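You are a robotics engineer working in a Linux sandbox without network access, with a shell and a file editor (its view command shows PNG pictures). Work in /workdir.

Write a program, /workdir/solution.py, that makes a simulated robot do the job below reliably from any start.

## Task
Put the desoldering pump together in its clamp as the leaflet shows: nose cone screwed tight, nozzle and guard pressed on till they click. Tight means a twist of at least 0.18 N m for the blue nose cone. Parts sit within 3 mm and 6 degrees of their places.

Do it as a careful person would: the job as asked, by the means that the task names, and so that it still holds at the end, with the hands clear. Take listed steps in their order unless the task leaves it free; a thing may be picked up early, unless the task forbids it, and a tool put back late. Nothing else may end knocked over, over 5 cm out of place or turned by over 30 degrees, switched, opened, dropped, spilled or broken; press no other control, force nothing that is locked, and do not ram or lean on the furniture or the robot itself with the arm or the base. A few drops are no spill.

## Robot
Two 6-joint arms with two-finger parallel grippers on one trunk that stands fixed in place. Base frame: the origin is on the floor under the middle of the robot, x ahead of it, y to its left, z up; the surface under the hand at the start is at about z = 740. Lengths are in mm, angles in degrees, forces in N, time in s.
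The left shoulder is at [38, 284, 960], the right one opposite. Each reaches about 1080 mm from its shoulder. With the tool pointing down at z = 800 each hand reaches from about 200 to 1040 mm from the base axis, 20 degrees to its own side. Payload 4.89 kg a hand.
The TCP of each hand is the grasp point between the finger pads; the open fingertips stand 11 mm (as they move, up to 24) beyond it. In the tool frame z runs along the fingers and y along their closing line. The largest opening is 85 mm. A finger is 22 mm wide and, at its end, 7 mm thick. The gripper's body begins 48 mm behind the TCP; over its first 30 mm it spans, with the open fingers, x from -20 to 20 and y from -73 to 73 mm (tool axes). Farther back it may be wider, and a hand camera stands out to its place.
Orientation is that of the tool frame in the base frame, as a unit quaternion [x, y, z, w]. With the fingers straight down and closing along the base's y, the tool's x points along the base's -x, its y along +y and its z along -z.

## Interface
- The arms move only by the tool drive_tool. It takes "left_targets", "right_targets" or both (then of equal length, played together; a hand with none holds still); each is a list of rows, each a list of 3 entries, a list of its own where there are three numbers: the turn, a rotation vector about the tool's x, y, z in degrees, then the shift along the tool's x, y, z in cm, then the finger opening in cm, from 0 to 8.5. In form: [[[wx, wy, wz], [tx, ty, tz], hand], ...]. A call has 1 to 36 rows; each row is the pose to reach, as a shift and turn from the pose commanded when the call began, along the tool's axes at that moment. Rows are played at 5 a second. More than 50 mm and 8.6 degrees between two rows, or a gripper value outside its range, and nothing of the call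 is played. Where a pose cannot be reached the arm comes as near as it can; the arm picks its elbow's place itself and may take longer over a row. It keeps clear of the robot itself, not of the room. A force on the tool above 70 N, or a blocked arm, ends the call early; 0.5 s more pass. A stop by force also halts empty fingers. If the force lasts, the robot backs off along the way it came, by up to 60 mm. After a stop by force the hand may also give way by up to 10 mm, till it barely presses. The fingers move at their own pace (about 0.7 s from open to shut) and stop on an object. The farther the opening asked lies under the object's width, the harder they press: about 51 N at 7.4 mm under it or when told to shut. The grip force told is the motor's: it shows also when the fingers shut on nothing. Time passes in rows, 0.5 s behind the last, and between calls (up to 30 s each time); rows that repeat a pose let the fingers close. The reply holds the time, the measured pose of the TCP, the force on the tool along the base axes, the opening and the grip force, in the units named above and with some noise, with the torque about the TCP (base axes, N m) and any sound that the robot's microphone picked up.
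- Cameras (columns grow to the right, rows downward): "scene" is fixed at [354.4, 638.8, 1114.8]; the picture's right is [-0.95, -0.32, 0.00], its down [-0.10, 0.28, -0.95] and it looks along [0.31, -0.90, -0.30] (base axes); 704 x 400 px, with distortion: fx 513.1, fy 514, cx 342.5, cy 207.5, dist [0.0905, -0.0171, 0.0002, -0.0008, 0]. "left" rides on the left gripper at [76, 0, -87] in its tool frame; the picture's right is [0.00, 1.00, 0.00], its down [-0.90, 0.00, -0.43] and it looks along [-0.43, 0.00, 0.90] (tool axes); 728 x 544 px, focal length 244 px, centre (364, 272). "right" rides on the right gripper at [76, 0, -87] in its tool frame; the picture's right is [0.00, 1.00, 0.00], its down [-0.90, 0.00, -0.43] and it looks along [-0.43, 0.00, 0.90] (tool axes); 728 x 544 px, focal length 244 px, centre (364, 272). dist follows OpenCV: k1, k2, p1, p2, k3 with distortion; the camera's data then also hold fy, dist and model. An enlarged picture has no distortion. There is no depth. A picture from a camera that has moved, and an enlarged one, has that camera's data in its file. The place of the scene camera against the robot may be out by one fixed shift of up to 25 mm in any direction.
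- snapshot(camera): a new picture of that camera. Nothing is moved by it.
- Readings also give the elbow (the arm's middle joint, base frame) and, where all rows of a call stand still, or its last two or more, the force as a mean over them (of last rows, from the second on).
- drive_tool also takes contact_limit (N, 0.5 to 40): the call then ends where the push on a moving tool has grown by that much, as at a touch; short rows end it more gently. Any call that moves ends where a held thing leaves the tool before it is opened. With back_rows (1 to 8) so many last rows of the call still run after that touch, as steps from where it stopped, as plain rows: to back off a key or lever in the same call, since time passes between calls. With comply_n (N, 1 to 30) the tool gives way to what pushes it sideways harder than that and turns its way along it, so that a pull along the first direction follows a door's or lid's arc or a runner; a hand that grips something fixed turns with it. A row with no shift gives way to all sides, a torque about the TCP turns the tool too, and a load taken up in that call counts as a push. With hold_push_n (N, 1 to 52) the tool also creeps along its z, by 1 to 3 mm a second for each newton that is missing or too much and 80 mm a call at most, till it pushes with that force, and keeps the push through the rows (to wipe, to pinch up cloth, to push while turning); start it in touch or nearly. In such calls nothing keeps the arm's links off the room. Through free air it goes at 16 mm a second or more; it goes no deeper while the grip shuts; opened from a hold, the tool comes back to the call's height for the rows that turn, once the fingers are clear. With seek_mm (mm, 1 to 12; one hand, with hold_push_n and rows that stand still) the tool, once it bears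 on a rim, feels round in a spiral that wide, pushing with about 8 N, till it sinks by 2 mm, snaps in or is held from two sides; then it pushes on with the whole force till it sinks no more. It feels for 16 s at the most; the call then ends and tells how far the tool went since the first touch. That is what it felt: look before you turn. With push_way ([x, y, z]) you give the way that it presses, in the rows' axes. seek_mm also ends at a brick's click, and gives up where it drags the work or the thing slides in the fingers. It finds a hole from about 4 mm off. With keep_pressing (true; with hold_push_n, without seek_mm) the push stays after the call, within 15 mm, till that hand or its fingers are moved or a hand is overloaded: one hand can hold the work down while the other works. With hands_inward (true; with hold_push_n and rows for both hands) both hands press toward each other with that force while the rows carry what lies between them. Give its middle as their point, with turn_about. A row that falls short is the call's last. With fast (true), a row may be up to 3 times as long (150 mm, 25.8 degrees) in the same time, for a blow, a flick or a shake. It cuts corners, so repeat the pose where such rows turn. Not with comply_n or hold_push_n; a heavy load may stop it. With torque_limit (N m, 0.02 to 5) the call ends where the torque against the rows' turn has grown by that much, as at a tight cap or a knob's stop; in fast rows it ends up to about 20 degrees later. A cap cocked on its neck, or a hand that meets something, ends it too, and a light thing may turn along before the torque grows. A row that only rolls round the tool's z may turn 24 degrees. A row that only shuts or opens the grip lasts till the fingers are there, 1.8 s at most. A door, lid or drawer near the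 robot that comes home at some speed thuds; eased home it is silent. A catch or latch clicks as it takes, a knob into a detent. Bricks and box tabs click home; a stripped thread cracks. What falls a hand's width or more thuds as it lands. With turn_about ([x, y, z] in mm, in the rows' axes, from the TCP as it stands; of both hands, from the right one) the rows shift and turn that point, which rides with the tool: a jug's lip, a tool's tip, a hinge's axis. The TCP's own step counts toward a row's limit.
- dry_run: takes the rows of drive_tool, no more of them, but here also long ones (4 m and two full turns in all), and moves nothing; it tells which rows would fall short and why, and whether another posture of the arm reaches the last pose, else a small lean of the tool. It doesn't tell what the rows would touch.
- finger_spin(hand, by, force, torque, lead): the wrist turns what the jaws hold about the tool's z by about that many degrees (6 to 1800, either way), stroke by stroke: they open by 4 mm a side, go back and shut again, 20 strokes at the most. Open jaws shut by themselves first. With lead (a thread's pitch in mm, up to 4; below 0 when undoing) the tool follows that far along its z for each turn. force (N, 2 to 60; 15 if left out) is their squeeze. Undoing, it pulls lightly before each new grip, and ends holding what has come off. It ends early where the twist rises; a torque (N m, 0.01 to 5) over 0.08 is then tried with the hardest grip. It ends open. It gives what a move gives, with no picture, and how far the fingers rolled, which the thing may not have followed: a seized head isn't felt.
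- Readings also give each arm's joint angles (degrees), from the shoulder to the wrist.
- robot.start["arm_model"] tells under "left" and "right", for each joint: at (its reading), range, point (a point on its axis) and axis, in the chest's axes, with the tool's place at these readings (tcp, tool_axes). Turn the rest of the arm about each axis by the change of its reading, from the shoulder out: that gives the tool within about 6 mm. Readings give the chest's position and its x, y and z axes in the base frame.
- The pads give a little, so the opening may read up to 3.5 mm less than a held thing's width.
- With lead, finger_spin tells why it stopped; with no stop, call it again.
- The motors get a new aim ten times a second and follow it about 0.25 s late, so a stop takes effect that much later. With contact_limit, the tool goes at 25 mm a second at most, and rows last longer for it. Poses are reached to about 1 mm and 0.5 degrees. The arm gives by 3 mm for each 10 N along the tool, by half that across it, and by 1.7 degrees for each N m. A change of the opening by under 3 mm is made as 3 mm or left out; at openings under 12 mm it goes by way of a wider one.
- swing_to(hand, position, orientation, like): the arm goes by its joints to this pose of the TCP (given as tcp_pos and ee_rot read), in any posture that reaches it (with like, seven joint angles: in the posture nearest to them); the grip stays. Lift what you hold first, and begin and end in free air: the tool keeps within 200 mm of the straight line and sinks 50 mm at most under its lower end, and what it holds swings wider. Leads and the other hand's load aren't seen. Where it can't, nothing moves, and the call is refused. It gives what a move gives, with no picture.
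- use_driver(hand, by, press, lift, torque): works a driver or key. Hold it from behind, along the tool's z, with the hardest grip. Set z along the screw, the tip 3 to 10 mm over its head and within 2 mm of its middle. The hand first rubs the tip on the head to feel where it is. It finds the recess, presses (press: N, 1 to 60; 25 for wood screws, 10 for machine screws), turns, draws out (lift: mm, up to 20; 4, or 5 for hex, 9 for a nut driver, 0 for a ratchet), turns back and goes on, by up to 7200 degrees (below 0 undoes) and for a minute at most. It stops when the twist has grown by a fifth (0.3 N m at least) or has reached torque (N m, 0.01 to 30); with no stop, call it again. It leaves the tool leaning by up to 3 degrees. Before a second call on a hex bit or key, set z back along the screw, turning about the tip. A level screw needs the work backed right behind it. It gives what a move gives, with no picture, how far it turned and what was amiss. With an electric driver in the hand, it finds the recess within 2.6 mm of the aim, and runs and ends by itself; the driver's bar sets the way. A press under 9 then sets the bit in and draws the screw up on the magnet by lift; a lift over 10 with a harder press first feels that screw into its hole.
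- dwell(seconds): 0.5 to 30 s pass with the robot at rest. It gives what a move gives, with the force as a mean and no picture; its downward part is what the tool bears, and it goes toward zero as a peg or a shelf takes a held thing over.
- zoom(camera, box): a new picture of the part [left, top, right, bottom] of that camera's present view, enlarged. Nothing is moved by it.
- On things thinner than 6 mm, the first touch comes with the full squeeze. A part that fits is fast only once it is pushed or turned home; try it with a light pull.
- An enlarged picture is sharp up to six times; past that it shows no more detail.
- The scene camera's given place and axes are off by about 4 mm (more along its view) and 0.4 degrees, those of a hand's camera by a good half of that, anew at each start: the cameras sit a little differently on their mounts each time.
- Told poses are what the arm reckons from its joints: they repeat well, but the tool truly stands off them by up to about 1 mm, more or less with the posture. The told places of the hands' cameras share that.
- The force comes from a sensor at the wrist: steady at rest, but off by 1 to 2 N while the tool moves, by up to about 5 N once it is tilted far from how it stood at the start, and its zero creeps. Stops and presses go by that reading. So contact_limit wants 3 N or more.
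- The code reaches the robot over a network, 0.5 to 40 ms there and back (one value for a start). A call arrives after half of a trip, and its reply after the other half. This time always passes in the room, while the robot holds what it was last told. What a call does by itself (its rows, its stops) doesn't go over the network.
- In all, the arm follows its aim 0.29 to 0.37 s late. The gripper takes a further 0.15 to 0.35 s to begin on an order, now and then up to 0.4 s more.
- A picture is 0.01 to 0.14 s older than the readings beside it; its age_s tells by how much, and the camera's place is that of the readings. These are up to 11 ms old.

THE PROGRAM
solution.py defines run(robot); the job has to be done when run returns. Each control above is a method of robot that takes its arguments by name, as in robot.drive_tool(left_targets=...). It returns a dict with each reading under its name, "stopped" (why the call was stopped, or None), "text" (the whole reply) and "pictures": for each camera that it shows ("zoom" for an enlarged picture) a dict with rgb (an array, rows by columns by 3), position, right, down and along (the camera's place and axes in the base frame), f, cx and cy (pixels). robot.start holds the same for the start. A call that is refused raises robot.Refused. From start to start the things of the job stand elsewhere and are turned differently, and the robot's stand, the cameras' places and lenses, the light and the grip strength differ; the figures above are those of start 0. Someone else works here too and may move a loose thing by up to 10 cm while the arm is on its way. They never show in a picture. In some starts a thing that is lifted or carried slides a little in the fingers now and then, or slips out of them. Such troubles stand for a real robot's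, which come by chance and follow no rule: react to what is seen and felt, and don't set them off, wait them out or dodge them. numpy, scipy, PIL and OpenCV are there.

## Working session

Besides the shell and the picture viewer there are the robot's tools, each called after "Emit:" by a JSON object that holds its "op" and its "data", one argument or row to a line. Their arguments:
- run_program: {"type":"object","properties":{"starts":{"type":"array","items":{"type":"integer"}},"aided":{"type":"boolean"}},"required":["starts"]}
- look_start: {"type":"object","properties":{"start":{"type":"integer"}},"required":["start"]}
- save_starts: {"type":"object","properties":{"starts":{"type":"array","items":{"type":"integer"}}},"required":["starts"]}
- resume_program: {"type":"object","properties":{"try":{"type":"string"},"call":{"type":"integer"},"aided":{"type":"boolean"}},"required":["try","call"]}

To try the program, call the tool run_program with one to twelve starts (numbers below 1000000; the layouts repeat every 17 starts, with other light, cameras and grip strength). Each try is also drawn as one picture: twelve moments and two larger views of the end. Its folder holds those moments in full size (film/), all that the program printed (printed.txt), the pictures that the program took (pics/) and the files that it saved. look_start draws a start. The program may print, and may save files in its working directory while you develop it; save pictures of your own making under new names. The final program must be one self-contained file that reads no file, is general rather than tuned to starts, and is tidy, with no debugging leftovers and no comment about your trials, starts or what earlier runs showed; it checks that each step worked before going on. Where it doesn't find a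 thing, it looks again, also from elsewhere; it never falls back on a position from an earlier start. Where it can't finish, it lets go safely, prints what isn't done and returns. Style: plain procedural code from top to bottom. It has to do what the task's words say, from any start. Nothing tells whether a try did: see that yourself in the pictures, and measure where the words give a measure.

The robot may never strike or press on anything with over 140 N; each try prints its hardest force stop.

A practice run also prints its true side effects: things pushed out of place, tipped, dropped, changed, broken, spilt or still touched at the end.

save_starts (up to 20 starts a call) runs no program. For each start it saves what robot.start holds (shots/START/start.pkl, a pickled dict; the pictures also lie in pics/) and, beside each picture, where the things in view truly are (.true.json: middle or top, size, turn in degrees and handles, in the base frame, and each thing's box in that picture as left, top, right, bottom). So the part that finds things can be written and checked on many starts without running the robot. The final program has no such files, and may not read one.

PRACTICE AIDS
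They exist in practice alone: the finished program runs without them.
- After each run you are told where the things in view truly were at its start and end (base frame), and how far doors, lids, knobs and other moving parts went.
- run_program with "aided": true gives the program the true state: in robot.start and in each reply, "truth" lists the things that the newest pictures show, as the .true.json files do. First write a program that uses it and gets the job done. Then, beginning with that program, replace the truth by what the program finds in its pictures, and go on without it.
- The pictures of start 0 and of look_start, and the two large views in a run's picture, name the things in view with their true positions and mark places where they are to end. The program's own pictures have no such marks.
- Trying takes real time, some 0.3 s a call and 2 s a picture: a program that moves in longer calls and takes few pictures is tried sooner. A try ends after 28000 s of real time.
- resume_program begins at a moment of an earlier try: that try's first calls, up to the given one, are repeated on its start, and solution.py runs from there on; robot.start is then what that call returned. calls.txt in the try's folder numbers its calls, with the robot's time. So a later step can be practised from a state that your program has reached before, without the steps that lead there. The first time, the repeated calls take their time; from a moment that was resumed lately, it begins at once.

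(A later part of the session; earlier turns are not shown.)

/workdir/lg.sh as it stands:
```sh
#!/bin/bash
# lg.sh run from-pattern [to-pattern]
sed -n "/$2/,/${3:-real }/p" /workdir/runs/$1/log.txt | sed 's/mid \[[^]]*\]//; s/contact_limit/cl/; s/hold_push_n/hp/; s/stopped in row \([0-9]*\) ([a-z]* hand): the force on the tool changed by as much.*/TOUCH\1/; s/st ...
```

```bash
cd /workdir && cat src/f_steps.py
```

```text
# ---------------------------------------------------------------- work at the barrel

def watch(world, hand, focus, part):
    """Pictures of the barrel's top, and of a part there, from the working hand and from the other one.

    Both views are shifted to agree on the barrel, so that the part is measured against it finely.
    """
    things, other = stack(world), OTHER[hand]
    points = np.vstack([skin(thing) for thing in things])
    marks = [points[points[:, 2] > points[:, 2].max() - 20], skin(part)]
    pose = viewpoint(world, other, focus, marks, (), 38, 290, camera_place(hand_pose(world, hand)))
    if np.linalg.norm(pose[0] - hand_pose(world, other)[0]) > 30:
        world["opening"][other] = WIDE_OPEN
        travel(world, other, pose)
    views = [look(world, each, focus, 130 if part[0] == "spring" else 95) for each in (hand, other)]
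    things = slide(views, things, [part], (10, 10, 1))[1]
    things = refine(views, things, [part], (1.5, 1, 0.7, 0.5), (3, 3, 1))[0]
    rim = np.r_[things[0][1][:2], RIM]
    for view in views:
        view["at"] = view["at"] + rim - things[0][1]
    things = [(name, at + rim - things[0][1], axis) for name, at, axis in things]
    for view in views:
        refine([view], things, [part], (1, 0.7, 0.5, 0.4, 0.3), 0, camera=(1.5, 1.5, 0, 0, 0, 0))
    if support(views, things, [part]) < 0.36:
        raise Setback("the barrel is not where it was")
    world["rim"] = rim
    return views


def measure_held(world, hand, views):
    """Note how a part sits in the fingers: about as expected, unless the views speak clearly for a slip."""
    pose, things, tilt = hand_pose(world, hand), stack(world), (0.3, 5, 0.3)
    name, at, axis = from_tool(pose, world["held"][hand])
    grip = at + axis * np.mean(PARTS[name]["zone"])
    swings = [turn(pose[1][:, 1], slip) for slip in (0, -5, 5, -12, 12, -22, 22, -35, 35)]
    guesses = [(name, grip + swing @ (at - grip), swing @ axis) for swing in swings]
    slipped, slipped_share = best_fit(views, guesses, things, (9, 1, 9), tilt, pose[1])
    kept, kept_share = best_fit(views, guesses[:1], things, 0.9, tilt, pose[1])
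    if max(kept_share, slipped_share) < 0.33:
        raise Setback(f"the {name} is not to be made out in the fingers")
    world["held"][hand] = into_tool(pose, slipped if slipped_share > kept_share + 0.05 else kept)


def held_part(world, hand):
    return from_tool(hand_pose(world, hand), world["held"][hand])


def held_height(world, hand):
    return held_part(world, hand)[1][2] - RIM


def seat_centre(world, name):
    return next(at for base, at, _ in stack(world) if base == PARTS[name]["base"])[:2]


def over_seat(world, hand, height):
    """The nearest pose that stands the held part upright over its seat, at a height over the rim."""
    position, rotation = hand_pose(world, hand)
    name, at, axis = held_part(world, hand)
    righting = turn(np.cross(axis, UP), angle(axis, UP))
    return np.r_[seat_centre(world, name), RIM + height] + righting @ (position - at), righting @ rotation


def check_grip(world, hand, name):
    if not gripping(world, hand):
        raise Setback(f"the {name} slipped out of the fingers")


def bring_over(world, hand, name):
    """Hold the part upright just over its seat, as measured from both hands."""
    part = PARTS[name]
    for hover in (18, 11, 11, 11):
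        hold, height = hold_of(world["held"][hand]), part["entry"] + hover
        turns = barrel_turns(world, hand, hold, part["aim"], height)
        if not turns:
            lay_down(world, hand)
            raise Setback(f"the {name} sat badly in the fingers")
        if hover == 18 or not all(reachable(hand, over_seat(world, hand, end)) for end in (height, part["aim"])):
            park(world, OTHER[hand])
            travel(world, hand, placed(turn(UP, min(turns, key=turns.get)), world["rim"] + UP * height, hold))
        else:
            move(world, hand, over_seat(world, hand, height), 5)
        check_grip(world, hand, name)
        expected = held_part(world, hand)
        measure_held(world, hand, watch(world, hand, expected[1] + UP * (20 if name == "spring" else 0), expected))
        _, at, axis = held_part(world, hand)
        if np.linalg.norm(at[:2] - seat_centre(world, name)) < 4 and angle(axis, UP) < 4:
            return
    raise Setback(f"the {name} does not keep still in the fingers")


def push(world, hand, force):
    """Push straight down with a force. Gives how far the hand sank."""
    pose, before = world["aim"][hand], hand_pose(world, hand)[0][2]
    drive(world, hand, [pose] * 9, hold_push_n=force, push_way=(pose[1].T @ -UP).tolist())
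    return before - hand_pose(world, hand)[0][2]


def set_on(world, hand, name):
    """Lower the held part into its place, push it in if it is a push fit, and let go."""
    part = PARTS[name]
    bring_over(world, hand, name)
    move(world, hand, over_seat(world, hand, part["entry"] + 4), 3)
    world["clicked"] = False
    for height, step in ((max(part["aim"], part["entry"] - 8), 1.2), (part["aim"], 2.5)):
        if held_height(world, hand) > height + 1:
            if not move(world, hand, over_seat(world, hand, height), step, contact_limit=4):
                break
    check_grip(world, hand, name)
    if held_height(world, hand) > part["caught"]:
        raise Setback(f"the {name} did not go in")
    view = look(world, OTHER[hand], world["rim"], 95)
    if slide([view], stack(world), [held_part(world, hand)], 3)[0] < 0.3:
        raise Setback("the barrel has moved")
    for force in part["pushes"]:
        if not world["clicked"] and held_height(world, hand) > part["seat"] + (0.5 if name == "piston" else -2):
            push(world, hand, force)
    world["mounted"][name] = name, UP * max(held_height(world, hand), part["seat"]), UP
    let_go(world, hand, 7)


def look_at_seat(world, hand, name):
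    """Measure and note how a part sits on the barrel. Gives the part, or None if it is not there."""
    seat, caught, mounted = PARTS[name]["seat"], PARTS[name]["caught"], world["mounted"]
    _, offset, axis = noted = mounted.pop(name)
    expected = name, world["rim"] + (UP * seat if name == "spring" else offset), axis
    try:
        views = watch(world, hand, world["rim"] + UP * np.clip(middle(expected)[2] - RIM, 0, 48), expected)
    except Setback:
        mounted[name] = noted
        raise
    guesses = [(name, world["rim"] + UP * height, UP) for height in np.arange(seat, caught + 3, 5)]
    found, share = best_fit(views, guesses[5 * (name == "spring"):], stack(world), 4, 4)
    if name == "spring" and share < 0.45:  # Down in the bore it does not show; the piston's height will prove it.
        found, share = expected, 1
    if share < 0.35:
        return None
    mounted[name] = name, found[1] - world["rim"], found[2]
    return found


def from_above(world, holds_by_pitch, low, high, span):
    """The hand, hold and turns with which work from above can be done most upright over a span of turning."""
    for hold in holds_by_pitch:
        for hand in sorted(SIDE, key=lambda hand: np.linalg.norm(hand_pose(world, hand)[0] - world["rim"])):
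            turns = barrel_turns(world, hand, hold, low, high)
            if len(turns) > span / 6:
                return hand, hold, turns
    raise Setback("the barrel is out of reach")


def press(world, part):
    """Press a part with the fingertips until it clicks or sinks no more. Gives the hand."""
    name, length = part[0], SHAPES[part[0]]["high"]
    opening, edge = {"piston": (0.0, 3), "seal": (13.0, 9), "nozzle": (0.0, 2), "guard": (0.0, 7)}[name]
    tips = [(-pointing(0, pitch) @ [edge * (pitch > 0), 0, tip_depth(opening)], pointing(0, pitch)) for pitch in LEANS]
    top, home = part[1] + UP * length, PARTS[name]["seat"] + length
    hand, hold, turns = from_above(world, tips, home, top[2] - RIM + 25, 12)
    pose = placed(turn(UP, min(turns, key=turns.get)), top, hold)
    world["opening"][hand] = opening
    travel(world, hand, shifted(pose, UP * 25))
    move(world, hand, shifted(pose, UP * 4), 3, contact_limit=5)
    move(world, hand, shifted(pose, -UP * 4), 1.2, contact_limit=4)
    for force in (15, 25, 35, 45):
        sunk = push(world, hand, force)
        if world["clicked"] or (sunk < 0.5 and hand_pose(world, hand)[0][2] - hold[0][2] < RIM + home + 2):
            break
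    move(world, hand, shifted(hand_pose(world, hand), UP * 40), 8)
    world["opening"][hand] = 50.0
    move(world, hand, within_reach(hand, shifted(pose, UP * 35), top), 8)
    return hand


def twist(world, hand, pivot, degrees, step, **options):
    """Turn a hand clockwise, seen from above, about a point that rides with it. Gives how far it turned."""
    (position, rotation), before = world["aim"][hand], hand_pose(world, hand)[1]
    shares = np.linspace(0, 1, int(abs(degrees) / step) + 2)[1:].tolist() + [1, 1]
    if "hold_push_n" in options:
        options["push_way"] = (rotation.T @ -UP).tolist()
    drive(world, hand, [(position, turn(UP, -degrees * share) @ rotation) for share in shares],
          turn_about=pivot.tolist(), **options)
    return turn_between(before, hand_pose(world, hand)[1])


def screw(world, cone):
    """Run the nose cone down its thread stroke by stroke, then tighten it. Gives the hand and the torque reached.

    The clamp stands loose, so the last strokes are slow and press it firmly onto the table.
    """
    part, at = PARTS["nose cone"], cone[1].copy()
    grips = [(UP * (part["floor"] + 2 + PAD_HALF_WIDTH * np.sin(np.radians(pitch)))
              - pointing(0, pitch) @ [0, 0, tip_depth(part["width"])], pointing(0, pitch)) for pitch in LEANS]
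    hand, hold, turns = from_above(world, grips, part["seat"], 35, 80)
    first = last = min(turns, key=turns.get)
    for _ in range(12):
        first, last = first + 6 * (first + 6 in turns), last - 6 * (last - 6 in turns)
    pivot = hold[1].T @ (UP * 15 - hold[0])
    park(world, OTHER[hand])
    world["opening"][hand] = part["width"] + 14
    travel(world, hand, placed(turn(UP, first), at + UP * 35, hold))
    for _ in range(25):
        if not move(world, hand, placed(turn(UP, first), at, hold), 3, contact_limit=6):
            raise Setback("the fingers met something on the way to the nose cone")
        idle, to_go = world["reply"][hand + "_torque"][2], (at[2] - RIM - part["seat"]) * 360 / THREAD_PITCH
        set_fingers(world, hand, part["width"] - (4 if to_go > 190 else 8))
        check_grip(world, hand, "nose cone")
        if to_go > 190:
            stroke = twist(world, hand, pivot, min(first - last, to_go - 160), 8, hold_push_n=6, comply_n=1, torque_limit=0.13)
        else:
            push(world, hand, CLAMP_PUSH)
            stroke = twist(world, hand, pivot, min(first - last, 64), 2, hold_push_n=CLAMP_PUSH, torque_limit=0.13)
        if world["reply"]["stopped"] or to_go < -400:
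            break
        position, rotation = hand_pose(world, hand)
        at = np.r_[(at + position + rotation @ pivot)[:2] / 2, at[2] - THREAD_PITCH * stroke / 360]
        set_fingers(world, hand, part["width"] + 12)
        twist(world, hand, pivot, -stroke, 8)
    torque = 0.0
    if to_go - stroke > 300:  # It binds too early, so it is turned back to find its thread anew.
        twist(world, hand, pivot, -stroke - 20, 4, hold_push_n=4)
    else:
        set_fingers(world, hand, part["width"] - 8)
        push(world, hand, CLAMP_PUSH)
        for _ in range(8):
            if torque < TIGHTENING_TORQUE:
                twist(world, hand, pivot, 1.2, 2, hold_push_n=CLAMP_PUSH)
                torque = max(torque, world["reply"][hand + "_torque"][2] - idle)
    let_go(world, hand, 7)
    return hand, torque


def drive_home(world, hand, name):
    """See how a part sits, and press or screw it as far as it needs. One that is askew is taken off again."""
    secure = world["clicked"] or name in ("spring", "piston", "gasket")
    for _ in range(4):
        part = look_at_seat(world, hand, name)
        if part is None:
            raise Setback(f"the {name} is not on the barrel")
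        off = part[1] - world["rim"] - UP * PARTS[name]["seat"]
        aside, tilt = np.linalg.norm(off[:2]), angle(part[2], UP)
        if secure and aside < 2.5 and abs(off[2]) < 1.8 and tilt < 5:
            return
        if aside > 4 or tilt > 12 or name in ("spring", "gasket"):
            del world["mounted"][name]
            world["parts"][name] = part
            pick_up(world, name)
            raise Setback(f"the {name} sat askew")
        if name == "nose cone":
            hand, torque = screw(world, part)
            secure = torque > LEAST_TORQUE
        else:
            hand, secure = press(world, part), True
    raise Setback(f"the {name} does not go home")


# ---------------------------------------------------------------- the job

def fetch(world, name):
    """Find a part and take it so that it can be fitted, laying it elsewhere first if need be. Gives the hand."""
    for _ in range(3):
        for other in PARTS:
            if other not in world["mounted"] and other not in world["parts"]:
                if not find_part(world, other, other == name) and other == name:
                    raise Setback(f"the {name} is not to be found")
        grasp = pick_up(world, name)
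        if grasp["to_fit"]:
            return grasp["hand"]
        lay_down(world, grasp["hand"])
        survey(world)
    raise Setback(f"the {name} does not come to lie well")


def fit_part(world, name):
    """Get a part onto the barrel and home, from wherever it now is."""
    survey(world)
    hand = next((hand for hand in SIDE if world["held"][hand]), None)
    if name not in world["mounted"]:
        hand = hand or fetch(world, name)
        set_on(world, hand, name)
    drive_home(world, hand or "left", name)
    world["home"].append(name)


def prepare(world, hand):
    survey(world)
    calibrate(world, hand)


def stand_clear(world):
    """After a setback: note what the fingers have lost, let go of what is fixed, and lift what is held."""
    for hand in SIDE:
        if world["held"][hand] and not gripping(world, hand):
            world["held"][hand] = None
        if not world["held"][hand] and gripping(world, hand):
            let_go(world, hand, 7)
        pose = hand_pose(world, hand)
        if world["held"][hand] and np.linalg.norm(held_part(world, hand)[1][:2] - world["rim"][:2]) < 30:
            rise = PARTS[world["held"][hand][0]]["entry"] + 20 - held_height(world, hand)
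            move(world, hand, shifted(pose, UP * max(rise, 0)), 8)


def persist(world, step, subject):
    """Carry a step out, taking it up again after each setback. Tells whether it came to its end."""
    for _ in range(4):
        try:
            step(world, subject)
            return True
        except (Setback, world["robot"].Refused) as trouble:
            print(f"{subject}: {trouble}")
            stand_clear(world)
    return False


def run(robot):
    world = {"robot": robot, "reply": robot.start, "white": {}, "fix": dict.fromkeys(SIDE, np.zeros(6)),
             "opening": dict.fromkeys(SIDE, WIDE_OPEN), "held": dict.fromkeys(SIDE), "clicked": False,
             "rim": np.array([680.0, 0.0, RIM]), "ground": np.full(MAP_SIZE, CLUTTER_TOP, np.float32),
             "boards": [], "parts": {}, "mounted": {}, "home": []}
    world["aim"] = {hand: hand_pose(world, hand) for hand in SIDE}
    for step, subject in [(prepare, hand) for hand in SIDE] + [(fit_part, name) for name in PARTS]:
        if not persist(world, step, subject):
            break
    for hand in SIDE:
        if world["held"][hand]:
            persist(world, lay_down, hand)
    for hand in sorted(SIDE, key=lambda hand: -np.linalg.norm(hand_pose(world, hand)[0] - world["rim"])):
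        persist(world, park, hand)
    missing = [name for name in PARTS if name not in world["home"]]
    print("Not fitted: " + ", ".join(missing) if missing else "The pump is together.")
```

```bash
cd /workdir && cat src/b_vision.py src/c_map.py
```

```text
# ---------------------------------------------------------------- reading pictures

def make_view(picture, white, fix, hands):
    """A picture with its corrected camera, its colours against the table's, and the hands' poses."""
    left, _, right = np.linalg.svd([picture["right"], picture["down"], picture["along"]])
    rgb = cv2.GaussianBlur(picture["rgb"].astype(np.float32), (0, 0), 1.1) / white.astype(np.float32)
    total = rgb.sum(2) + 0.06
    view = {"at": np.array(picture["position"], float), "axes": left @ right, "f": picture["f"],
            "centre": np.array([picture["cx"], picture["cy"]]) - 0.5, "hands": hands,
            "tones": np.sqrt(rgb + 0.025) * 210, "light": np.log(total / 3), "tints": {},
            "red": (rgb[..., 0] - rgb[..., 1]) / total, "blue": (rgb[..., 2] - rgb[..., 1]) / total}
    move_camera(view, fix)
    return view


def move_camera(view, change):
    """Shift and turn a view's camera, both in the camera's own axes."""
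    view["at"] = view["at"] + change[:3] @ view["axes"]
    view["axes"] = Rotation.from_rotvec(change[3:], degrees=True).as_matrix() @ view["axes"]


def project(view, points):
    local = (points - view["at"]) @ view["axes"].T
    return view["centre"] + view["f"] * local[..., :2] / np.maximum(local[..., 2:], 1.0)


def ray(view, pixel):
    return unit(np.append((pixel - view["centre"]) / view["f"], 1) @ view["axes"])


def pixels_per_mm(view, point):
    return view["f"] / max(1.0, (point - view["at"]) @ view["axes"][2])


def in_picture(view, pixels):
    return ((pixels > 3) & (pixels < np.array(view["light"].shape[::-1]) - 4)).all(-1)


def sample(image, pixels):
    """The image's values at an array of pixels."""
    flat = pixels.reshape(-1, 2).astype(np.float32)
    rows = np.vstack([flat, np.zeros((-len(flat) % 256, 2), np.float32)]).reshape(-1, 256, 2)
    values = cv2.remap(image, rows, None, cv2.INTER_LINEAR, borderMode=cv2.BORDER_REPLICATE)
    return values.reshape(-1, *image.shape[2:])[:len(flat)].reshape(pixels.shape[:-1] + image.shape[2:])


def disc(diameter):
    return cv2.getStructuringElement(cv2.MORPH_ELLIPSE, (int(diameter) | 1,) * 2)


def coils(view, scale):
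    """Where thin grey lines lie close together, as the turns of the spring do."""
    light, kernel = view["light"], disc(max(4.0, 2.4 * scale))
    thin = cv2.morphologyEx(light, cv2.MORPH_CLOSE, kernel) - cv2.morphologyEx(light, cv2.MORPH_OPEN, kernel)
    warmth = view["red"] - view["blue"]
    grey = cv2.dilate(ramp(warmth, 0.1, 0.03) * ramp(view["blue"], 0.2, 0.12), disc(1.2 * scale))
    wire = ramp(thin, 0.07, 0.2) * grey
    filled = cv2.morphologyEx(wire, cv2.MORPH_CLOSE, disc(6.5 * scale))
    return cv2.GaussianBlur(cv2.morphologyEx(filled, cv2.MORPH_OPEN, disc(8 * scale)), (0, 0), 0.5 * scale)


def tint(view, colour, near=None):
    """How well each pixel has a colour, from 0 to 1. The spring's "wire" needs a point to judge sizes by."""
    if colour not in view["tints"]:
        red, blue, light = view["red"], view["blue"], view["light"]
        warmth = red - blue
        rules = {
            "blue": lambda: ramp(blue, 0.17, 0.25),
            "glossy blue": lambda: 0.5 * ramp(warmth, 0.0, -0.08) * ramp(blue, 0.03, 0.08) + 0.5 * ramp(blue, 0.12, 0.22),
            "cloth": lambda: ramp(blue, 0.11, 0.15),
            "orange": lambda: ramp(warmth, 0.2, 0.3) * ramp(red + 0.4 * blue, 0.01, 0.04) * ramp(blue, -0.08, -0.13),
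            "yellow": lambda: ramp(blue, -0.13, -0.2) * ramp(red + 0.4 * blue, 0.04, 0.01),
            "red": lambda: ramp(red + 0.8 * blue, 0.07, 0.15),
            "white": lambda: ramp(warmth, 0.0, -0.05) * ramp(blue, 0.14, 0.1) * ramp(light, -1.2, -0.7),
            "black": lambda: ramp(warmth, 0.04, -0.02) * ramp(blue, 0.18, 0.13) * ramp(light, -0.5, -0.9),
            "board": lambda: ramp(warmth, 0.05, 0.09) * ramp(warmth, 0.27, 0.21),
            "wood": lambda: ramp(warmth, -0.055, -0.035) * ramp(warmth, 0.27, 0.21),
            "wire": lambda: coils(view, pixels_per_mm(view, near)),
        }
        view["tints"][colour] = rules[colour]().astype(np.float32)
    return view["tints"][colour]


def tones(view, thing):
    """The picture in which a thing's edges are sought."""
    if thing[0] == "spring":
        return np.dstack([tint(view, "wire", middle(thing)) * 100] * 3)
    return view["tones"]


def hidden(view, points, blockers):
    """Which points lie behind a hand or behind one of the blocking things."""
    covered = np.zeros(len(points), bool)
    for position, rotation, opening in view["hands"]:
        eye = (view["at"] - position) @ rotation
        sight = (points - view["at"]) @ rotation + 1e-9
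        for low, high in hand_boxes(opening)[:-1]:
            first, second = (low - eye) / sight, (high - eye) / sight
            enter, leave = np.minimum(first, second).max(1), np.maximum(first, second).min(1)
            covered |= (enter < leave) & (leave > 0) & (enter < 0.997)
    for name, at, axis in blockers:
        local, eye = (points - at) @ frame(axis), (view["at"] - at) @ frame(axis)
        steps = np.geomspace(1.0, 130, 45)[:, None, None]
        covered |= inside(SHAPES[name], local + steps * unit(eye - local)).any(0)
    return covered


def shape_edges(shape, eye, spacing):
    """Rims and flanks of a shape that face the eye: rows of point, tangent, normal and is-a-silhouette."""
    profile, normals = shape["profile"], shape["normals"]
    rows = []
    for i, (radius, height) in enumerate(profile):
        if radius > 0:
            around = np.linspace(0, 2 * np.pi, max(12, int(2 * np.pi * radius / spacing)), endpoint=False)
            ring = np.column_stack([np.cos(around), np.sin(around), 0 * around])
            points = radius * ring + height * UP
            below, above = [ring * normal[0] + UP * normal[1] for normal in (normals[i - 1], normals[i])]
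            sees_below, sees_above = [((eye - points) * normal).sum(1) > 0 for normal in (below, above)]
            bend = normals[i - 1][0] * normals[i][1] - normals[i - 1][1] * normals[i][0]
            brink = sees_below ^ sees_above
            keep = (brink & (bend > 0)) | (sees_below & sees_above & (abs(bend) > 0.6))
            rows.append(np.column_stack([points, ring[:, [1, 0, 2]] * [-1, 1, 0], unit(below + above), brink])[keep])
        (next_radius, next_height), (outward, upward) = profile[(i + 1) % len(profile)], normals[i]
        count = int(np.hypot(next_radius - radius, next_height - height) / spacing)
        if outward > 0.05 and count:
            grazing = (radius - upward * (eye[2] - height) / outward) / max(np.hypot(*eye[:2]), 1e-6)
            for sign in (-1, 1) if abs(grazing) < 1 else ():
                ring = level(np.degrees(np.arctan2(eye[1], eye[0]) + sign * np.arccos(grazing)))
                start, end = radius * ring + height * UP, next_radius * ring + next_height * UP
                points = start + (np.arange(count)[:, None] + 0.5) / count * (end - start)
                rest = np.r_[unit(end - start), ring * outward + UP * upward, 1]
                rows.append(np.column_stack([points, np.tile(rest, (count, 1))]))
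    return np.vstack(rows)


def outline(view, thing, blockers, spacing=1.0):
    """A thing's visible edges: points, their pixels, outward directions in the picture, and which are outermost."""
    name, at, axis = thing
    shape, axes = SHAPES[name], frame(axis)
    eye = (view["at"] - at) @ axes
    rows = shape_edges(shape, eye, spacing)
    if name == "barrel":  # Its ribs and its thread have no clean edge, the flange and the rim do.
        rows = rows[(rows[:, 2] > -0.1) | (abs(rows[:, 2] + 14.5) < 2.6)]
    start = rows[:, :3] + 0.25 * rows[:, 6:9]
    sight = np.geomspace(0.5, 70, 36)[:, None, None] * unit(eye - start)
    outermost = (rows[:, 9] > 0) & ~inside(shape, start - sight).any(0)
    points = at + rows[:, :3] @ axes.T
    pixels = project(view, points)
    seen = ~inside(shape, start + sight).any(0) & ~hidden(view, points, blockers) & in_picture(view, pixels)
    if name == "spring":
        seen &= outermost
    outward = unit(project(view, points + 0.1 * rows[:, 3:6] @ axes.T) - pixels)[:, ::-1] * [1, -1]
    facing = ((project(view, points + 0.1 * rows[:, 6:9] @ axes.T) - pixels) * outward).sum(1)
    outward *= np.where(facing < 0, -1, 1)[:, None]
    return points[seen], pixels[seen], outward[seen], outermost[seen]


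def members(group, blockers):
    """Each thing of a group, with all that may hide it."""
    return [(thing, [*blockers, *group[:i], *group[i + 1:]]) for i, thing in enumerate(group)]


def slide(views, group, blockers, reach, axes=BASE_AXES):
    """Shift a group of things by up to reach (along the axes) to where its silhouettes fit best.

    Gives the score and the shifted group.
    """
    shifts = np.stack(np.meshgrid(*[np.arange(-int(r), int(r) + 1.0) for r in np.broadcast_to(reach, 3)]), -1)
    shifts = shifts.reshape(-1, 3) @ axes.T
    scores = -0.001 * np.linalg.norm(shifts, axis=1)
    for view in views:
        total, count = 0.0, 0
        for thing, hiding in members(group, blockers):
            _, pixels, outward, outermost = outline(view, thing, hiding, 1.5)
            if not outermost.any():
                continue
            scale = pixels_per_mm(view, middle(thing))
            moves = (project(view, middle(thing) + shifts) - project(view, middle(thing))) / scale
            low = moves.min(0)
            grid = np.stack(np.meshgrid(*[np.arange(a, b + 1.2, 1.2) for a, b in zip(low, moves.max(0))]), -1)
            image = np.dstack([tones(view, thing), tint(view, COLOURS[thing[0]], middle(thing))])
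            within, without = [sample(image, (grid.reshape(-1, 1, 2) + side * outward[outermost]) * scale + pixels[outermost])
                               for side in (-1, 1)]
            contrast = np.minimum(abs(within - without)[..., :3].max(2) / 25, 1)
            fit = (0.35 * (1 + contrast) * within[..., 3] + 0.3 * contrast - 0.35 * without[..., 3]).sum(1)
            total, count = total + sample(fit.reshape(grid.shape[:2]), (moves - low) / 1.2), count + outermost.sum()
        scores += total / max(count, 12) / len(views)
    return scores.max(), [(name, at + shifts[scores.argmax()], axis) for name, at, axis in group]


def match(view, thing, blockers, reach, inner=False):
    """Seek the picture's edges across a thing's silhouette, and across its inner edges if asked.

    Gives the points, how far out each edge lies (mm), its weight, how a shift of the point would change
    that distance, how well the pixels just inside have the thing's colour, and which points are outermost.
    """
    points, pixels, outward, outermost = outline(view, thing, blockers)
    if not inner:
        points, pixels, outward, outermost = [column[outermost] for column in (points, pixels, outward, outermost)]
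    if not len(points):
        return points, np.zeros(0), np.zeros(0), points, np.zeros(0), outermost
    scale = pixels_per_mm(view, middle(thing))
    steps = np.arange(-max(3, int(2 * reach * scale)) - 1, max(3, int(2 * reach * scale)) + 2)
    lines = pixels[:, None] + steps[:, None] * outward[:, None]
    image, along = tones(view, thing), (outward[:, ::-1] * [1, -1])[:, None]
    profile = sum(sample(image, lines + k * along) for k in (-2, 0, 2)) / 3
    slope, steps = np.linalg.norm(profile[:, 2:] - profile[:, :-2], axis=2), steps[1:-1]
    colour = sample(tint(view, COLOURS[thing[0]], middle(thing)), lines[:, 1:-1] - 0.6 * scale * outward[:, None])
    peaks = (slope[:, 1:-1] >= slope[:, 2:]) & (slope[:, 1:-1] > slope[:, :-2])
    merit = (np.sqrt(slope) * (0.4 + colour) * np.exp(-0.5 * (steps / max(reach * scale, 1.5)) ** 2))[:, 1:-1] * peaks
    rows, best = np.arange(len(points)), merit.argmax(1) + 1
    before, peak, after = slope[rows, best - 1], slope[rows, best], slope[rows, best + 1]
    offset = steps[best] + np.clip(0.5 * (before - after) / np.minimum(before - 2 * peak + after, -1e-6), -1, 1)
    weight = ramp(peak, 3, 12) * (merit.max(1) > 0) * (0.3 + 0.7 * colour[rows, best])
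    depthward = -(outward * (pixels - view["centre"])).sum(1) / view["f"]
    gradient = np.column_stack([outward, depthward]) @ view["axes"]
    return points, offset / scale, weight, gradient, colour[rows, best], outermost


def refine(views, group, blockers, reaches, shift, tilt=0, axes=BASE_AXES, camera=(0,) * 6):
    """Fit a group of things to the edges in the views, and move their cameras if these are given play.

    shift and tilt (along and about the axes) and camera tell how far each may be out.
    Gives the group and the cameras' change.
    """
    play = np.r_[np.broadcast_to(shift, 3), np.broadcast_to(tilt, 3), camera] + 1e-4
    total = np.zeros(12)
    for reach in reaches:
        slopes, offsets, weights, pivot = [], [], [], middle(group[0])
        for view, (thing, hiding) in itertools.product(views, members(group, blockers)):
            points, offset, weight, gradient, _, _ = match(view, thing, hiding, reach, inner=reach < 0.5)
            local = gradient @ view["axes"].T
            slopes.append(np.hstack([gradient @ axes, np.radians(np.cross(points - pivot, gradient)) @ axes, -local,
                                     np.radians(np.cross((points - view["at"]) @ view["axes"].T, local))]))
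            offsets.append(offset)
            weights.append(weight)
        slopes, offsets, weights = np.vstack(slopes), np.concatenate(offsets), np.concatenate(weights)
        step, spread = np.zeros(12), reach
        for _ in range(5):
            weighted = slopes.T * weights / (1 + ((slopes @ step - offsets) / spread) ** 2)
            step = np.linalg.solve(weighted @ slopes + np.diag(play ** -2), weighted @ offsets - total / play ** 2)
            spread = reach / 2.5
        total += step
        swing = Rotation.from_rotvec(axes @ step[3:6], degrees=True).as_matrix()
        group = [(name, pivot + axes @ step[:3] + swing @ (at - pivot), swing @ axis) for name, at, axis in group]
        for view in views:
            move_camera(view, step[6:])
    return group, total[6:]


def support(views, group, blockers):
    """The share of a group's silhouettes that the views bear out by an edge and by colour."""
    votes = [np.zeros(10)]
    for view, (thing, hiding) in itertools.product(views, members(group, blockers)):
        tolerance = 1.0 if thing[0] == "spring" else 0.45
        _, offset, weight, _, colour, _ = match(view, thing, hiding, 1.5 * tolerance)
        votes.append((abs(offset) < tolerance) * ramp(weight, 0, 0.15) * (0.4 + 0.6 * colour))
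    return np.concatenate(votes).mean()


def inner_support(views, thing, blockers):
    """How far the views speak for or against a thing's inner edges; it tells a part's two ends apart."""
    votes, count = 0.0, 10
    for view in views:
        _, offset, weight, _, _, outermost = match(view, thing, blockers, 0.45, inner=True)
        votes += ((abs(offset) < 0.4) * ramp(weight, 0, 0.2) - 0.3)[~outermost].sum()
        count += outermost.sum()
    return votes / count


def resting_axes(name):
    """The ways a part may stand or lie."""
    if name == "gasket":
        return [UP]
    if name in ("spring", "seal"):
        return [UP] + [level(way) for way in range(0, 180, 15)]
    return [UP, -UP] + [level(way) for way in range(0, 360, 20)]


def best_fit(views, guesses, blockers, reach, tilt, axes=BASE_AXES):
    """Try the guesses, each moved by up to reach, and fit the most likely ones. Gives a thing and its support."""
    tries = sorted((slide(views, [guess], blockers, reach, axes) for guess in guesses), key=lambda entry: -entry[0])
    reaches = (2, 1.5, 1.5, 1, 1, 0.8) if guesses[0][0] == "spring" else (2, 1.5, 1, 0.7, 0.5, 0.4, 0.3)
    fits = [refine(views, group, blockers, reaches, np.clip(reach, 0.2, 5), tilt, axes)[0] for _, group in tries[:5]]
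    best = max(fits, key=lambda group: support(views, group, blockers) + inner_support(views, group[0], blockers))
    return best[0], support(views, best, blockers)


def fit_camera(views, rim):
    """One camera's error and the barrel's rim, from pictures of the barrel taken in many poses of the hand."""
    slopes, offsets = [], []
    for view in views:
        local = view["axes"] @ (rim - view["at"])
        seen = slide([view], [("barrel", rim, UP)], (), 12)[1][0][1]
        miss = (project(view, seen) - project(view, rim)) / pixels_per_mm(view, rim)
        for direction, offset in zip(np.column_stack([np.eye(2), -local[:2] / local[2]]), miss):
            slopes.append(np.r_[direction @ view["axes"], -direction])
            offsets.append(offset)
    slopes = np.array(slopes)
    rough = np.linalg.solve(slopes.T @ slopes + np.diag([0.01, 0.01, 1, 0.02, 0.02, 0.02]), slopes.T @ offsets)
    fix = np.r_[rough[3:], 0, 0, 0]
    for view in views:
        move_camera(view, fix)
    (barrel,), change = refine(views, [("barrel", rim + rough[:3], UP)], (), (2, 2, 1.5, 1, 0.7, 0.5, 0.4, 0.3),
                               (5, 5, 0.3), camera=(3, 3, 3, 0.12, 0.12, 0.12))
    return fix + change, barrel[1]


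# ---------------------------------------------------------------- the table as a whole

def map_points(height, step=1):
    x, y = np.meshgrid(np.arange(0, MAP_SIZE[0], step), np.arange(0, MAP_SIZE[1], step), indexing="ij")
    return np.dstack([x + MAP_CORNER[0], y + MAP_CORNER[1], np.full(x.shape, height)])


def cells(points):
    index = np.clip(points[..., :2] - MAP_CORNER + 0.5, 0, np.subtract(MAP_SIZE, 1)).astype(int)
    return index[..., 0], index[..., 1]


def rectangle(centre, yaw, size):
    """The cells of a map that a rectangle covers."""
    corners = np.array([(-1, -1), (-1, 1), (1, 1), (1, -1)]) * size / 2 @ turn(UP, yaw)[:2, :2].T + centre
    return cv2.fillPoly(np.zeros(MAP_SIZE, np.uint8), [np.column_stack(cells(corners)[::-1]).astype(np.int32)], 1) > 0


def circle(centre, radius):
    row, column = cells(centre)
    return cv2.circle(np.zeros(MAP_SIZE, np.uint8), (int(column), int(row)), radius, 1, -1) > 0


def mean_tint(views, colour, points):
    """A colour's share at the points, as a mean over the views that show them."""
    total, count = 0.0, 0.01
    for view in views:
        pixels = project(view, points)
        seen = in_picture(view, pixels)
        total, count = total + seen * sample(tint(view, colour), pixels), count + seen
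    return (total / count).astype(np.float32)


def spot_barrel(views):
    """Where a blue column stands on a dark foot with bare table round it: the score and the column's rim."""
    places = map_points(CLAMP_TOP, 4)
    column = np.mean([mean_tint(views, "blue", places + UP * height) for height in (75, 90, 105, 120)], 0)
    foot, around = [cv2.filter2D(mean_tint(views, colour, places), -1, ring / ring.sum())
                    for colour, ring in (("black", disc(24) * 1.0), ("wood", disc(46) - np.pad(disc(38), 4) * 1.0))]
    scores = cv2.GaussianBlur(column, (0, 0), 2) * foot * around
    best = np.unravel_index(scores.argmax(), scores.shape)
    return scores[best], places[best] + UP * (RIM - CLAMP_TOP)


def fit_rectangle(field, size, centre, reach):
    """Fit a rectangle round a bright patch of a map: the score, its centre and its turn."""
    along = np.linspace(-0.9, 0.9, 19)
    border = np.vstack([np.column_stack([along, 0 * along + side])[:, ::flip] for side in (-1, 1) for flip in (-1, 1)])
    inward = -border * (abs(border) == 1)
    border, yaw = border * size / 2, 0.0
    for reach, span, band in ((reach, 90, 5), (3, 4, 2)):
        steps = np.linspace(-reach, reach, 13)
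        shifts = centre - MAP_CORNER + np.stack(np.meshgrid(steps, steps), -1).reshape(-1, 1, 2)
        smooth, tries = cv2.GaussianBlur(field, (0, 0), band / 1.5).T.copy(), []
        for trial in yaw + np.linspace(-span, span, 49):
            within, without = [sample(smooth, shifts + (border + side * inward) @ turn(UP, trial)[:2, :2].T)
                               for side in (band, -band)]
            scores = (within - without).mean(1)
            tries.append((scores.max(), shifts[scores.argmax(), 0] + MAP_CORNER, trial))
        score, centre, yaw = max(tries, key=lambda entry: entry[0])
    return score, centre, yaw


def make_board(kind, centre, yaw):
    """A board with its holders, each under the name of the part that it carries."""
    places = [np.r_[centre, BOARD_TOP] + turn(UP, yaw) @ [x, y, 0] for _, x, y, _, _ in HOLDERS[kind]]
    return {"kind": kind, "centre": centre, "yaw": yaw,
            "holders": {part: (shape, place, UP) for (shape, _, _, part, _), place in zip(HOLDERS[kind], places)},
            "rests": {part: place + UP * height for (_, _, _, part, height), place in zip(HOLDERS[kind], places)}}


def board_evidence(views, board, earlier):
    """What speaks for a reading of a board: its socket's edge, parts on their holders, and where it lay before."""
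    socket, edges = next(iter(board["holders"].values())), [0.0]
    shifts = np.array(list(itertools.product(range(-2, 3), repeat=2)))[:, None]
    for view in views:
        points, pixels, outward, _ = outline(view, socket, ())
        bore = np.linalg.norm((points - socket[1])[:, :2], axis=1) < SHAPES[socket[0]]["radius"] - 1
        if len(points) > 80:
            image = np.dstack([view["light"], tint(view, "board")])
            within, without = [sample(image, shifts + pixels + side * outward) for side in (-1.5, 1.5)]
            steps = np.minimum(abs(within - without)[..., 0], 0.2) * within[..., 1] * np.maximum(without[..., 1], bore)
            edges.append(steps.mean(1).max())
    parts = sum(mean_tint(views, COLOURS[part], skin((part, place, UP))[::7]).mean()
                for part, place in board["rests"].items() if part != "spring")
    memory = sum(np.cos(np.radians(old["yaw"] - board["yaw"])) for old in earlier
                 if old["kind"] == board["kind"] and np.linalg.norm(old["centre"] - board["centre"]) < 130)
    return 10 * max(edges) + parts + memory


def find_boards(views, earlier):
    """The boards in the views. One that has not moved keeps its earlier, closer measurements."""
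    field, readings = mean_tint(views, "board", map_points(BOARD_TOP)), []
    for _ in HOLDERS:
        share = cv2.blur(field, (141, 141))
        start = np.unravel_index(share.argmax(), share.shape) + MAP_CORNER
        score, centre, yaw = fit_rectangle(field, BOARD_SIZE, start, 18)
        field[rectangle(centre, yaw, np.add(BOARD_SIZE, 8))] = 0
        if score > 0.25:
            boards = [make_board(kind, centre, way) for kind in range(len(HOLDERS)) for way in (yaw, yaw + 180)]
            readings.append([(board_evidence(views, board, earlier), board) for board in boards])
    choices = [choice for choice in itertools.product(*readings)
               if len({board["kind"] for _, board in choice}) == len(choice)]
    best = max(choices, key=lambda choice: sum(evidence for evidence, _ in choice))
    return [next((old for old in earlier if np.linalg.norm(old["centre"] - board["centre"]) < 4
                  and angle(level(old["yaw"]), level(board["yaw"])) < 3), board) for _, board in best]


def solid(mask, closing, opening):
    """A mask with its gaps filled and its specks removed."""
    closed = cv2.morphologyEx(mask.astype(np.uint8), cv2.MORPH_CLOSE, closing)
    return cv2.morphologyEx(closed, cv2.MORPH_OPEN, opening) > 0


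def map_ground(views, rim, boards):
    """The heights of table, boards, clamp, cloth and leaflet, and the cells where bare table was seen."""
    points = map_points(TABLE, 3)
    wood, cloth, other = [np.zeros(points.shape[:2], bool) for _ in range(3)]
    for view in views:
        pixels = project(view, points)
        seen = in_picture(view, pixels) & ~hidden(view, points.reshape(-1, 3), ()).reshape(wood.shape)
        wooden = sample(tint(view, "wood"), pixels) > 0.5
        wood |= seen & wooden
        seen &= sample(barrel_mask(view, rim, 30), pixels) == 0
        cloth |= seen & (sample(tint(view, "cloth"), pixels) > 0.5)
        other |= seen & ~wooden
    _, centre, yaw = fit_rectangle(1 - mean_tint(views, "wood", map_points(CLAMP_TOP)), CLAMP_SIZE, rim[:2], 3)
    clamp = rectangle(centre, yaw, np.add(CLAMP_SIZE, 3))
    other &= ~rectangle(centre, yaw, np.add(CLAMP_SIZE, 30))[::3, ::3]
    cloth = solid(solid(cloth & ~wood, disc(5), disc(15)), disc(25), disc(21))
    paper = solid(other & ~cloth, disc(5), np.ones((5, 31), np.uint8))
    paper = solid(paper, np.ones((1, 61), np.uint8), disc(1))
    slope = np.minimum(1.5 * 3 * np.maximum.accumulate(paper, 0).cumsum(0), CLUTTER_TOP - TABLE)
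    clutter = np.maximum(slope, 100 * cv2.dilate(cloth.astype(np.uint8), disc(7))).astype(np.float32)
    ground = TABLE + cv2.resize(cv2.dilate(clutter, disc(7)), None, fx=3, fy=3)[:MAP_SIZE[0], :MAP_SIZE[1]]
    raised = [(rectangle(board["centre"], board["yaw"], np.add(BOARD_SIZE, 4)), BOARD_TOP) for board in boards]
    for area, top in raised + [(clamp, CLAMP_TOP)] + [(circle(rim, radius), top) for radius, top in CLAMP_COLUMNS]:
        ground[area] = np.maximum(ground[area], top)
    behind, beside = np.moveaxis(map_points(TABLE)[..., :2] - rim[:2], 2, 0)
    ground[(behind + 0.27 * abs(beside) > ROOM_BEHIND) | (abs(beside) + 0.27 * abs(behind) > ROOM_BESIDE)] = WALL_TOP
    return ground, np.kron(wood, np.ones((3, 3), bool))[:MAP_SIZE[0], :MAP_SIZE[1]] & (ground == TABLE)


def barrel_mask(view, rim, radius):
    ends = np.round(project(view, np.array([rim + UP * 40, rim - UP * 135]))).astype(int).tolist()
    width = min(1000, int(2 * radius * pixels_per_mm(view, rim)) + 1)
    return cv2.line(np.zeros(view["light"].shape, np.uint8), *ends, 1, width)


def resting_guesses(name, point, sight, floor):
    """A part in each way it may rest on a floor, with its middle on a line of sight."""
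    shape, guesses = SHAPES[name], []
    for axis in resting_axes(name):
        height = floor + (shape["high"] / 2 if axis[2] else shape["radius"])
        guesses.append(centred(name, point + sight * (height - point[2]) / sight[2], axis))
    return guesses


def spot_part(views, name, rim, ground):
    """Patches of a part's colour and size, the most likely one first. Each comes as a list of guesses."""
    shape, patches = SHAPES[name], []
    least, most = sorted([np.pi * shape["radius"] ** 2, 2 * shape["radius"] * shape["high"]])
    for view in views:
        strength = tint(view, COLOURS[name], view["at"] + view["axes"][2] * 400)
        mask = (strength > (0.25 if name == "spring" else 0.6)) & (barrel_mask(view, rim, 17) == 0)
        _, labels, stats, centres = cv2.connectedComponentsWithStats(mask.astype(np.uint8))
        for label in np.flatnonzero(stats[:, cv2.CC_STAT_AREA] > 15)[1:]:
            sight = ray(view, centres[label])
            place = view["at"] + sight * (BOARD_TOP - view["at"][2]) / min(sight[2], -0.1)
            area = stats[label, cv2.CC_STAT_AREA] / pixels_per_mm(view, place) ** 2
            on_table = sight[2] < -0.3 and ground[cells(place)] < TABLE + 25 and not hidden(view, place[None], ())[0]
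            if on_table and 0.15 * least < area < 2.5 * most:
                patch = (labels == label).astype(np.uint8)
                around = cv2.dilate(patch, disc(25)) > cv2.dilate(patch, disc(9))
                setting = max(tint(view, "wood")[around].mean(), 0.7 * (np.linalg.norm((place - rim)[:2]) < 75))
                likelihood = min(1, area / (0.6 * least)) * (0.2 + setting) * strength[patch > 0].mean()
                patches.append((likelihood, view, place, sight))
    spots = []
    for likelihood, view, place, sight in sorted(patches, key=lambda entry: -entry[0])[:6]:
        guesses = resting_guesses(name, place, sight, BOARD_TOP)
        score = max(slide([view], [guess], (), (8, 8, 0))[0] for guess in guesses[:2] + guesses[2::2])
        spots.append((likelihood * score, guesses))
    return [guesses for _, guesses in sorted(spots, key=lambda entry: -entry[0])]
```

```bash
cd /workdir && ls runs/022_start68; for s in 68 74; do echo "=== $s"; W=190 ./lg.sh 022_start$s "STEP fit_part nozzle" | head -90; done
```

```text
calls.txt
ck_fit_part_gasket.txt
ck_fit_part_nosecone.txt
ck_fit_part_nozzle.txt
ck_fit_part_piston.txt
ck_fit_part_seal.txt
ck_fit_part_spring.txt
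ck_park_left.txt
ck_park_right.txt
ck_prepare_left.txt
ck_prepare_right.txt
dbg.pkl
film.png
log.txt
printed.txt
solution.py
=== 68
 579.9 STEP fit_part nozzle after call 260
 587.2 survey rim [634.1 -41.8 887. ] boards [(0, array([629.5, 140.5]), 259), (1, array([ 620.5, -233.5]), -80)] known ['nozzle', 'guard']
 587.2 pick_up nozzle
 587.2 plan_grasp grasp(right cost 3.8 fit True at [ 644.5 -283.7 776.8] lean 1 pitch 90 hold [-20.4 0. 20.3] open 26)
 595.1 fit [78] <nozzle [ 641.1 -264.4 756.2] tilt 89.5 hd -80> sup 0.86 moved [ 0.3 -0.3 0.1]
 595.1 plan_grasp grasp(right cost 3.0 fit True at [ 644.7 -284.1 776.7] lean 1 pitch 90 hold [-20.4 0. 20.3] open 26)
 600.2 drive r 13 [644.3, -284.1, 776.8] off [-0.4 0. 0.1] F [-0.2, 0.5, 0.5] Tz 0.03 op 26.4 0.2 {'cl': 6} 
 601.8 drive r 3 [644.3, -284.1, 776.8] off [-0.3 0. 0.1] F [-0.1, 0.8, 0.9] Tz 0.02 op 12.1 26.5 {} 
 603.8 set_on right nozzle
 613.5 watch [79, 80] rim [634.1 -41.5 887. ] moved [0. 0.3 0. ] sup 0.78
 613.5 fit [79, 80] <nozzle [635. -41.2 940.9] tilt 0.3 hd 22> sup 0.59 moved [-0.2 0.6 0.2]
 613.5 fit [79, 80] <nozzle [634.9 -41.7 940.7] tilt 0.7 hd 29> sup 0.57 moved [-0.3 0.2 -0.1]
 619.0 drive r 9 [617.6, -53.9, 942.4] off [ 0.4 -0.3 4.4] F [3.6, -2.2, -0.6] Tz 0.63 op 12.1 27.7 {'cl': 4} TOUCH7
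 621.6 drive r 9 [617.6, -53.9, 941.5] off [ 0. 0. -0.9] F [1.0, -3.2, 10.2] Tz 0.62 op 12.1 27.1 {'hp': 10} 
 624.0 drive r 9 [617.4, -53.8, 940.0] off [-0.2 0.1 -2.1] F [1.1, -2.8, 15.9] Tz 0.59 op 12.1 27.4 {'hp': 17} 
 626.4 drive r 9 [618.0, -53.2, 934.3] off [ 0.6 0.6 -5.7] F [4.8, -2.9, 19.8] Tz 0.7 op 12.1 27.8 {'hp': 24} 
 628.8 drive r 9 [617.8, -53.4, 933.6] off [-0.2 -0.2 -0.7] F [5.5, -2.5, 29.5] Tz 0.65 op 12.1 28.1 {'hp': 30} 
 630.9 drive r 3 [617.8, -53.4, 933.5] off [-0.1 -0.1 -0.6] F [3.6, -2.9, -0.6] Tz 0.7 op 26.0 0.1 {} 
 632.9 look_at_seat right nozzle
 635.5 watch [82, 83] rim [633.9 -42.1 887. ] moved [-0.2 -0.6 -0. ] sup 0.80
 635.5 fit [82, 83] <nozzle [631.6 -39.6 921.3] tilt 2.5 hd 72> sup 0.64 moved [-2.4 2.5 6.3]
 635.5 press <nozzle [631.6 -39.6 921.3] tilt 2.5 hd 72>
 639.8 PRINT nozzle: no clear way for the right hand
 639.8 PRINT nozzle: no clear way for the right hand
 639.8 PRINT nozzle: no clear way for the right hand
 639.8 PRINT nozzle: no clear way for the right hand
 639.8 STEP park left after call 288
 639.8 STEP park right after call 288
 639.8 PRINT right: no clear way for the right hand
 639.8 PRINT right: no clear way for the right hand
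 639.8 PRINT right: no clear way for the right hand
 639.8 PRINT right: no clear way for the right hand
 639.8 PRINT Not fitted: nozzle, guard
 639.8 real 1019 s, cpu 91 s, 84 pictures
=== 74
 616.7 STEP fit_part nozzle after call 266
 623.4 survey rim [811.2 49.1 887. ] boards [(0, array([756.5, 220. ]), -77), (1, array([ 852., -147.]), 266)] known ['nozzle', 'guard']
 623.4 pick_up nozzle
 623.4 plan_grasp grasp(right cost 4.0 fit True at [ 801.3 -187.7 776.8] lean 1 pitch 90 hold [-20.4 0. 20.3] open 26)
 633.2 fit [80] <nozzle [ 807.6 -168.5 756.2] tilt 89.4 hd -108> sup 0.76 moved [0.2 0.3 0.2]
 633.2 plan_grasp grasp(right cost 3.2 fit True at [ 801.5 -187.6 776.7] lean 1 pitch 90 hold [-20.4 0. 20.3] open 26)
 638.4 drive r 13 [801.4, -187.4, 776.6] off [-0.1 0.2 -0.1] F [-0.3, -0.1, 1.0] Tz 0.01 op 26.8 0.0 {'cl': 6} 
 640.9 drive r 3 [801.4, -187.3, 776.6] off [-0.1 0.3 -0.1] F [-0.1, -0.1, 0.7] Tz 0.01 op 12.0 25.5 {} 
 643.0 set_on right nozzle
 652.7 watch [81, 82] rim [810.8 49.3 887. ] moved [-0.4 0.2 0. ] sup 0.72
 652.7 fit [81, 82] <nozzle [810.6 48.2 942.6] tilt 0.5 hd -10> sup 0.64 moved [-0.2 -0.1 0.8]
 652.7 fit [81, 82] <nozzle [810.4 48.2 942.4] tilt 1.0 hd 12> sup 0.60 moved [-0.4 -0.1 0.6]
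 658.6 drive r 9 [793.1, 38.9, 940.9] off [-0.3 -0.2 3.9] F [3.4, 1.6, 2.3] Tz 0.03 op 12.0 25.5 {'cl': 4} TOUCH8
 661.2 drive r 9 [792.8, 38.7, 940.1] off [-0.3 -0.2 -0.8] F [4.4, 1.4, 11.2] Tz 0.08 op 12.0 25.4 {'hp': 10} 
 663.7 drive r 9 [793.1, 38.9, 938.3] off [ 0.1 0.1 -2.4] F [4.9, 1.6, 15.9] Tz 0.07 op 12.0 25.2 {'hp': 17} 
 666.2 drive r 9 [793.1, 39.1, 933.1] off [ 0. 0.2 -5.2] F [4.6, 1.9, 23.4] Tz -0.03 op 12.0 25.6 {'hp': 24} HEARD snap
 668.3 drive r 3 [793.1, 39.1, 933.1] off [0. 0. 0.] F [3.3, 1.6, 1.3] Tz 0.0 op 26.0 0.0 {} 
 670.4 look_at_seat right nozzle
 672.6 watch [84, 85] rim [810.9 49.4 887. ] moved [0.1 0.1 0. ] sup 0.81
 672.6 fit [84, 85] <nozzle [806.7 53.4 918.1] tilt 0.4 hd 155> sup 0.62 moved [-4.2 4. 3.1]
 672.6 pick_up nozzle
 672.6 plan_grasp grasp(left cost 2.2 fit True at [806.5 53.5 952.5] lean 0 pitch 0 hold [ 0. 0. 34.5] open 26)
 682.6 fit [86] <nozzle [810.1 50.1 917.3] tilt 1.2 hd -174> sup 0.75 moved [ 3.4 -3.3 -0.7]
 682.6 plan_grasp grasp(left cost 1.3 fit True at [809.8 50.1 951.8] lean 0 pitch 0 hold [ 0. 0. 34.5] open 26)
 689.1 drive l 13 [809.7, 50.1, 951.6] off [-0.1 0. -0.2] F [-1.2, -0.1, -0.2] Tz 0.01 op 26.4 0.0 {'cl': 6} 
 691.4 drive l 3 [809.6, 49.7, 951.6] off [-0.2 -0.4 -0.1] F [-0.7, 0.3, -0.1] Tz -0.01 op 12.3 24.8 {} 
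 693.5 PRINT nozzle: the nozzle sat askew
 700.5 drive r 15 [831.4, -110.6, 1058.8] off [ 0.5 0. -1.2] F [0.0, 0.2, 0.5] Tz 0.0 op 85.1 0.0 {} HEARD pop
 704.6 survey rim [880. 218. 887.] boards [(1, array([ 852., -147.]), 266), (0, array([756.5, 220. ]), -77)] known ['guard']
 704.6 set_on left nozzle
 712.3 PRINT nozzle: no clear way for the right hand
 719.5 survey rim [880. 218. 887.] boards [(1, array([ 852., -147.]), 266), (0, array([756.5, 220. ]), -77)] known ['guard']
 719.5 set_on left nozzle
 727.2 PRINT nozzle: no clear way for the right hand
 734.4 survey rim [880. 218. 887.] boards [(1, array([ 852., -147.]), 266), (0, array([756.5, 220. ]), -77)] known ['guard']
 734.4 set_on left nozzle
 742.0 PRINT nozzle: no clear way for the right hand
 743.7 STEP g left after call 325
 743.7 lay_down left
 749.0 drive l 7 [759.8, 79.7, 783.0] off [-0.2 -0.3 0.7] F [-0.2, 0.5, -1.1] Tz 0.02 op 12.3 25.2 {'cl': 5} 
 751.4 drive l 11 [759.7, 79.4, 776.5] off [-0.3 -0.6 5.2] F [-0.9, 0.2, -0.1] Tz -0.01 op 12.3 25.7 {'cl': 4} TOUCH9
 753.1 drive l 3 [759.7, 79.4, 776.5] off [0. 0. 0.] F [-0.9, 0.0, -0.6] Tz -0.01 op 23.9 0.1 {} 
 755.1 STEP park right after call 330
 755.1 STEP park left after call 330
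 760.4 PRINT Not fitted: nozzle, guard
 760.4 real 1164 s, cpu 100 s, 95 pictures
```

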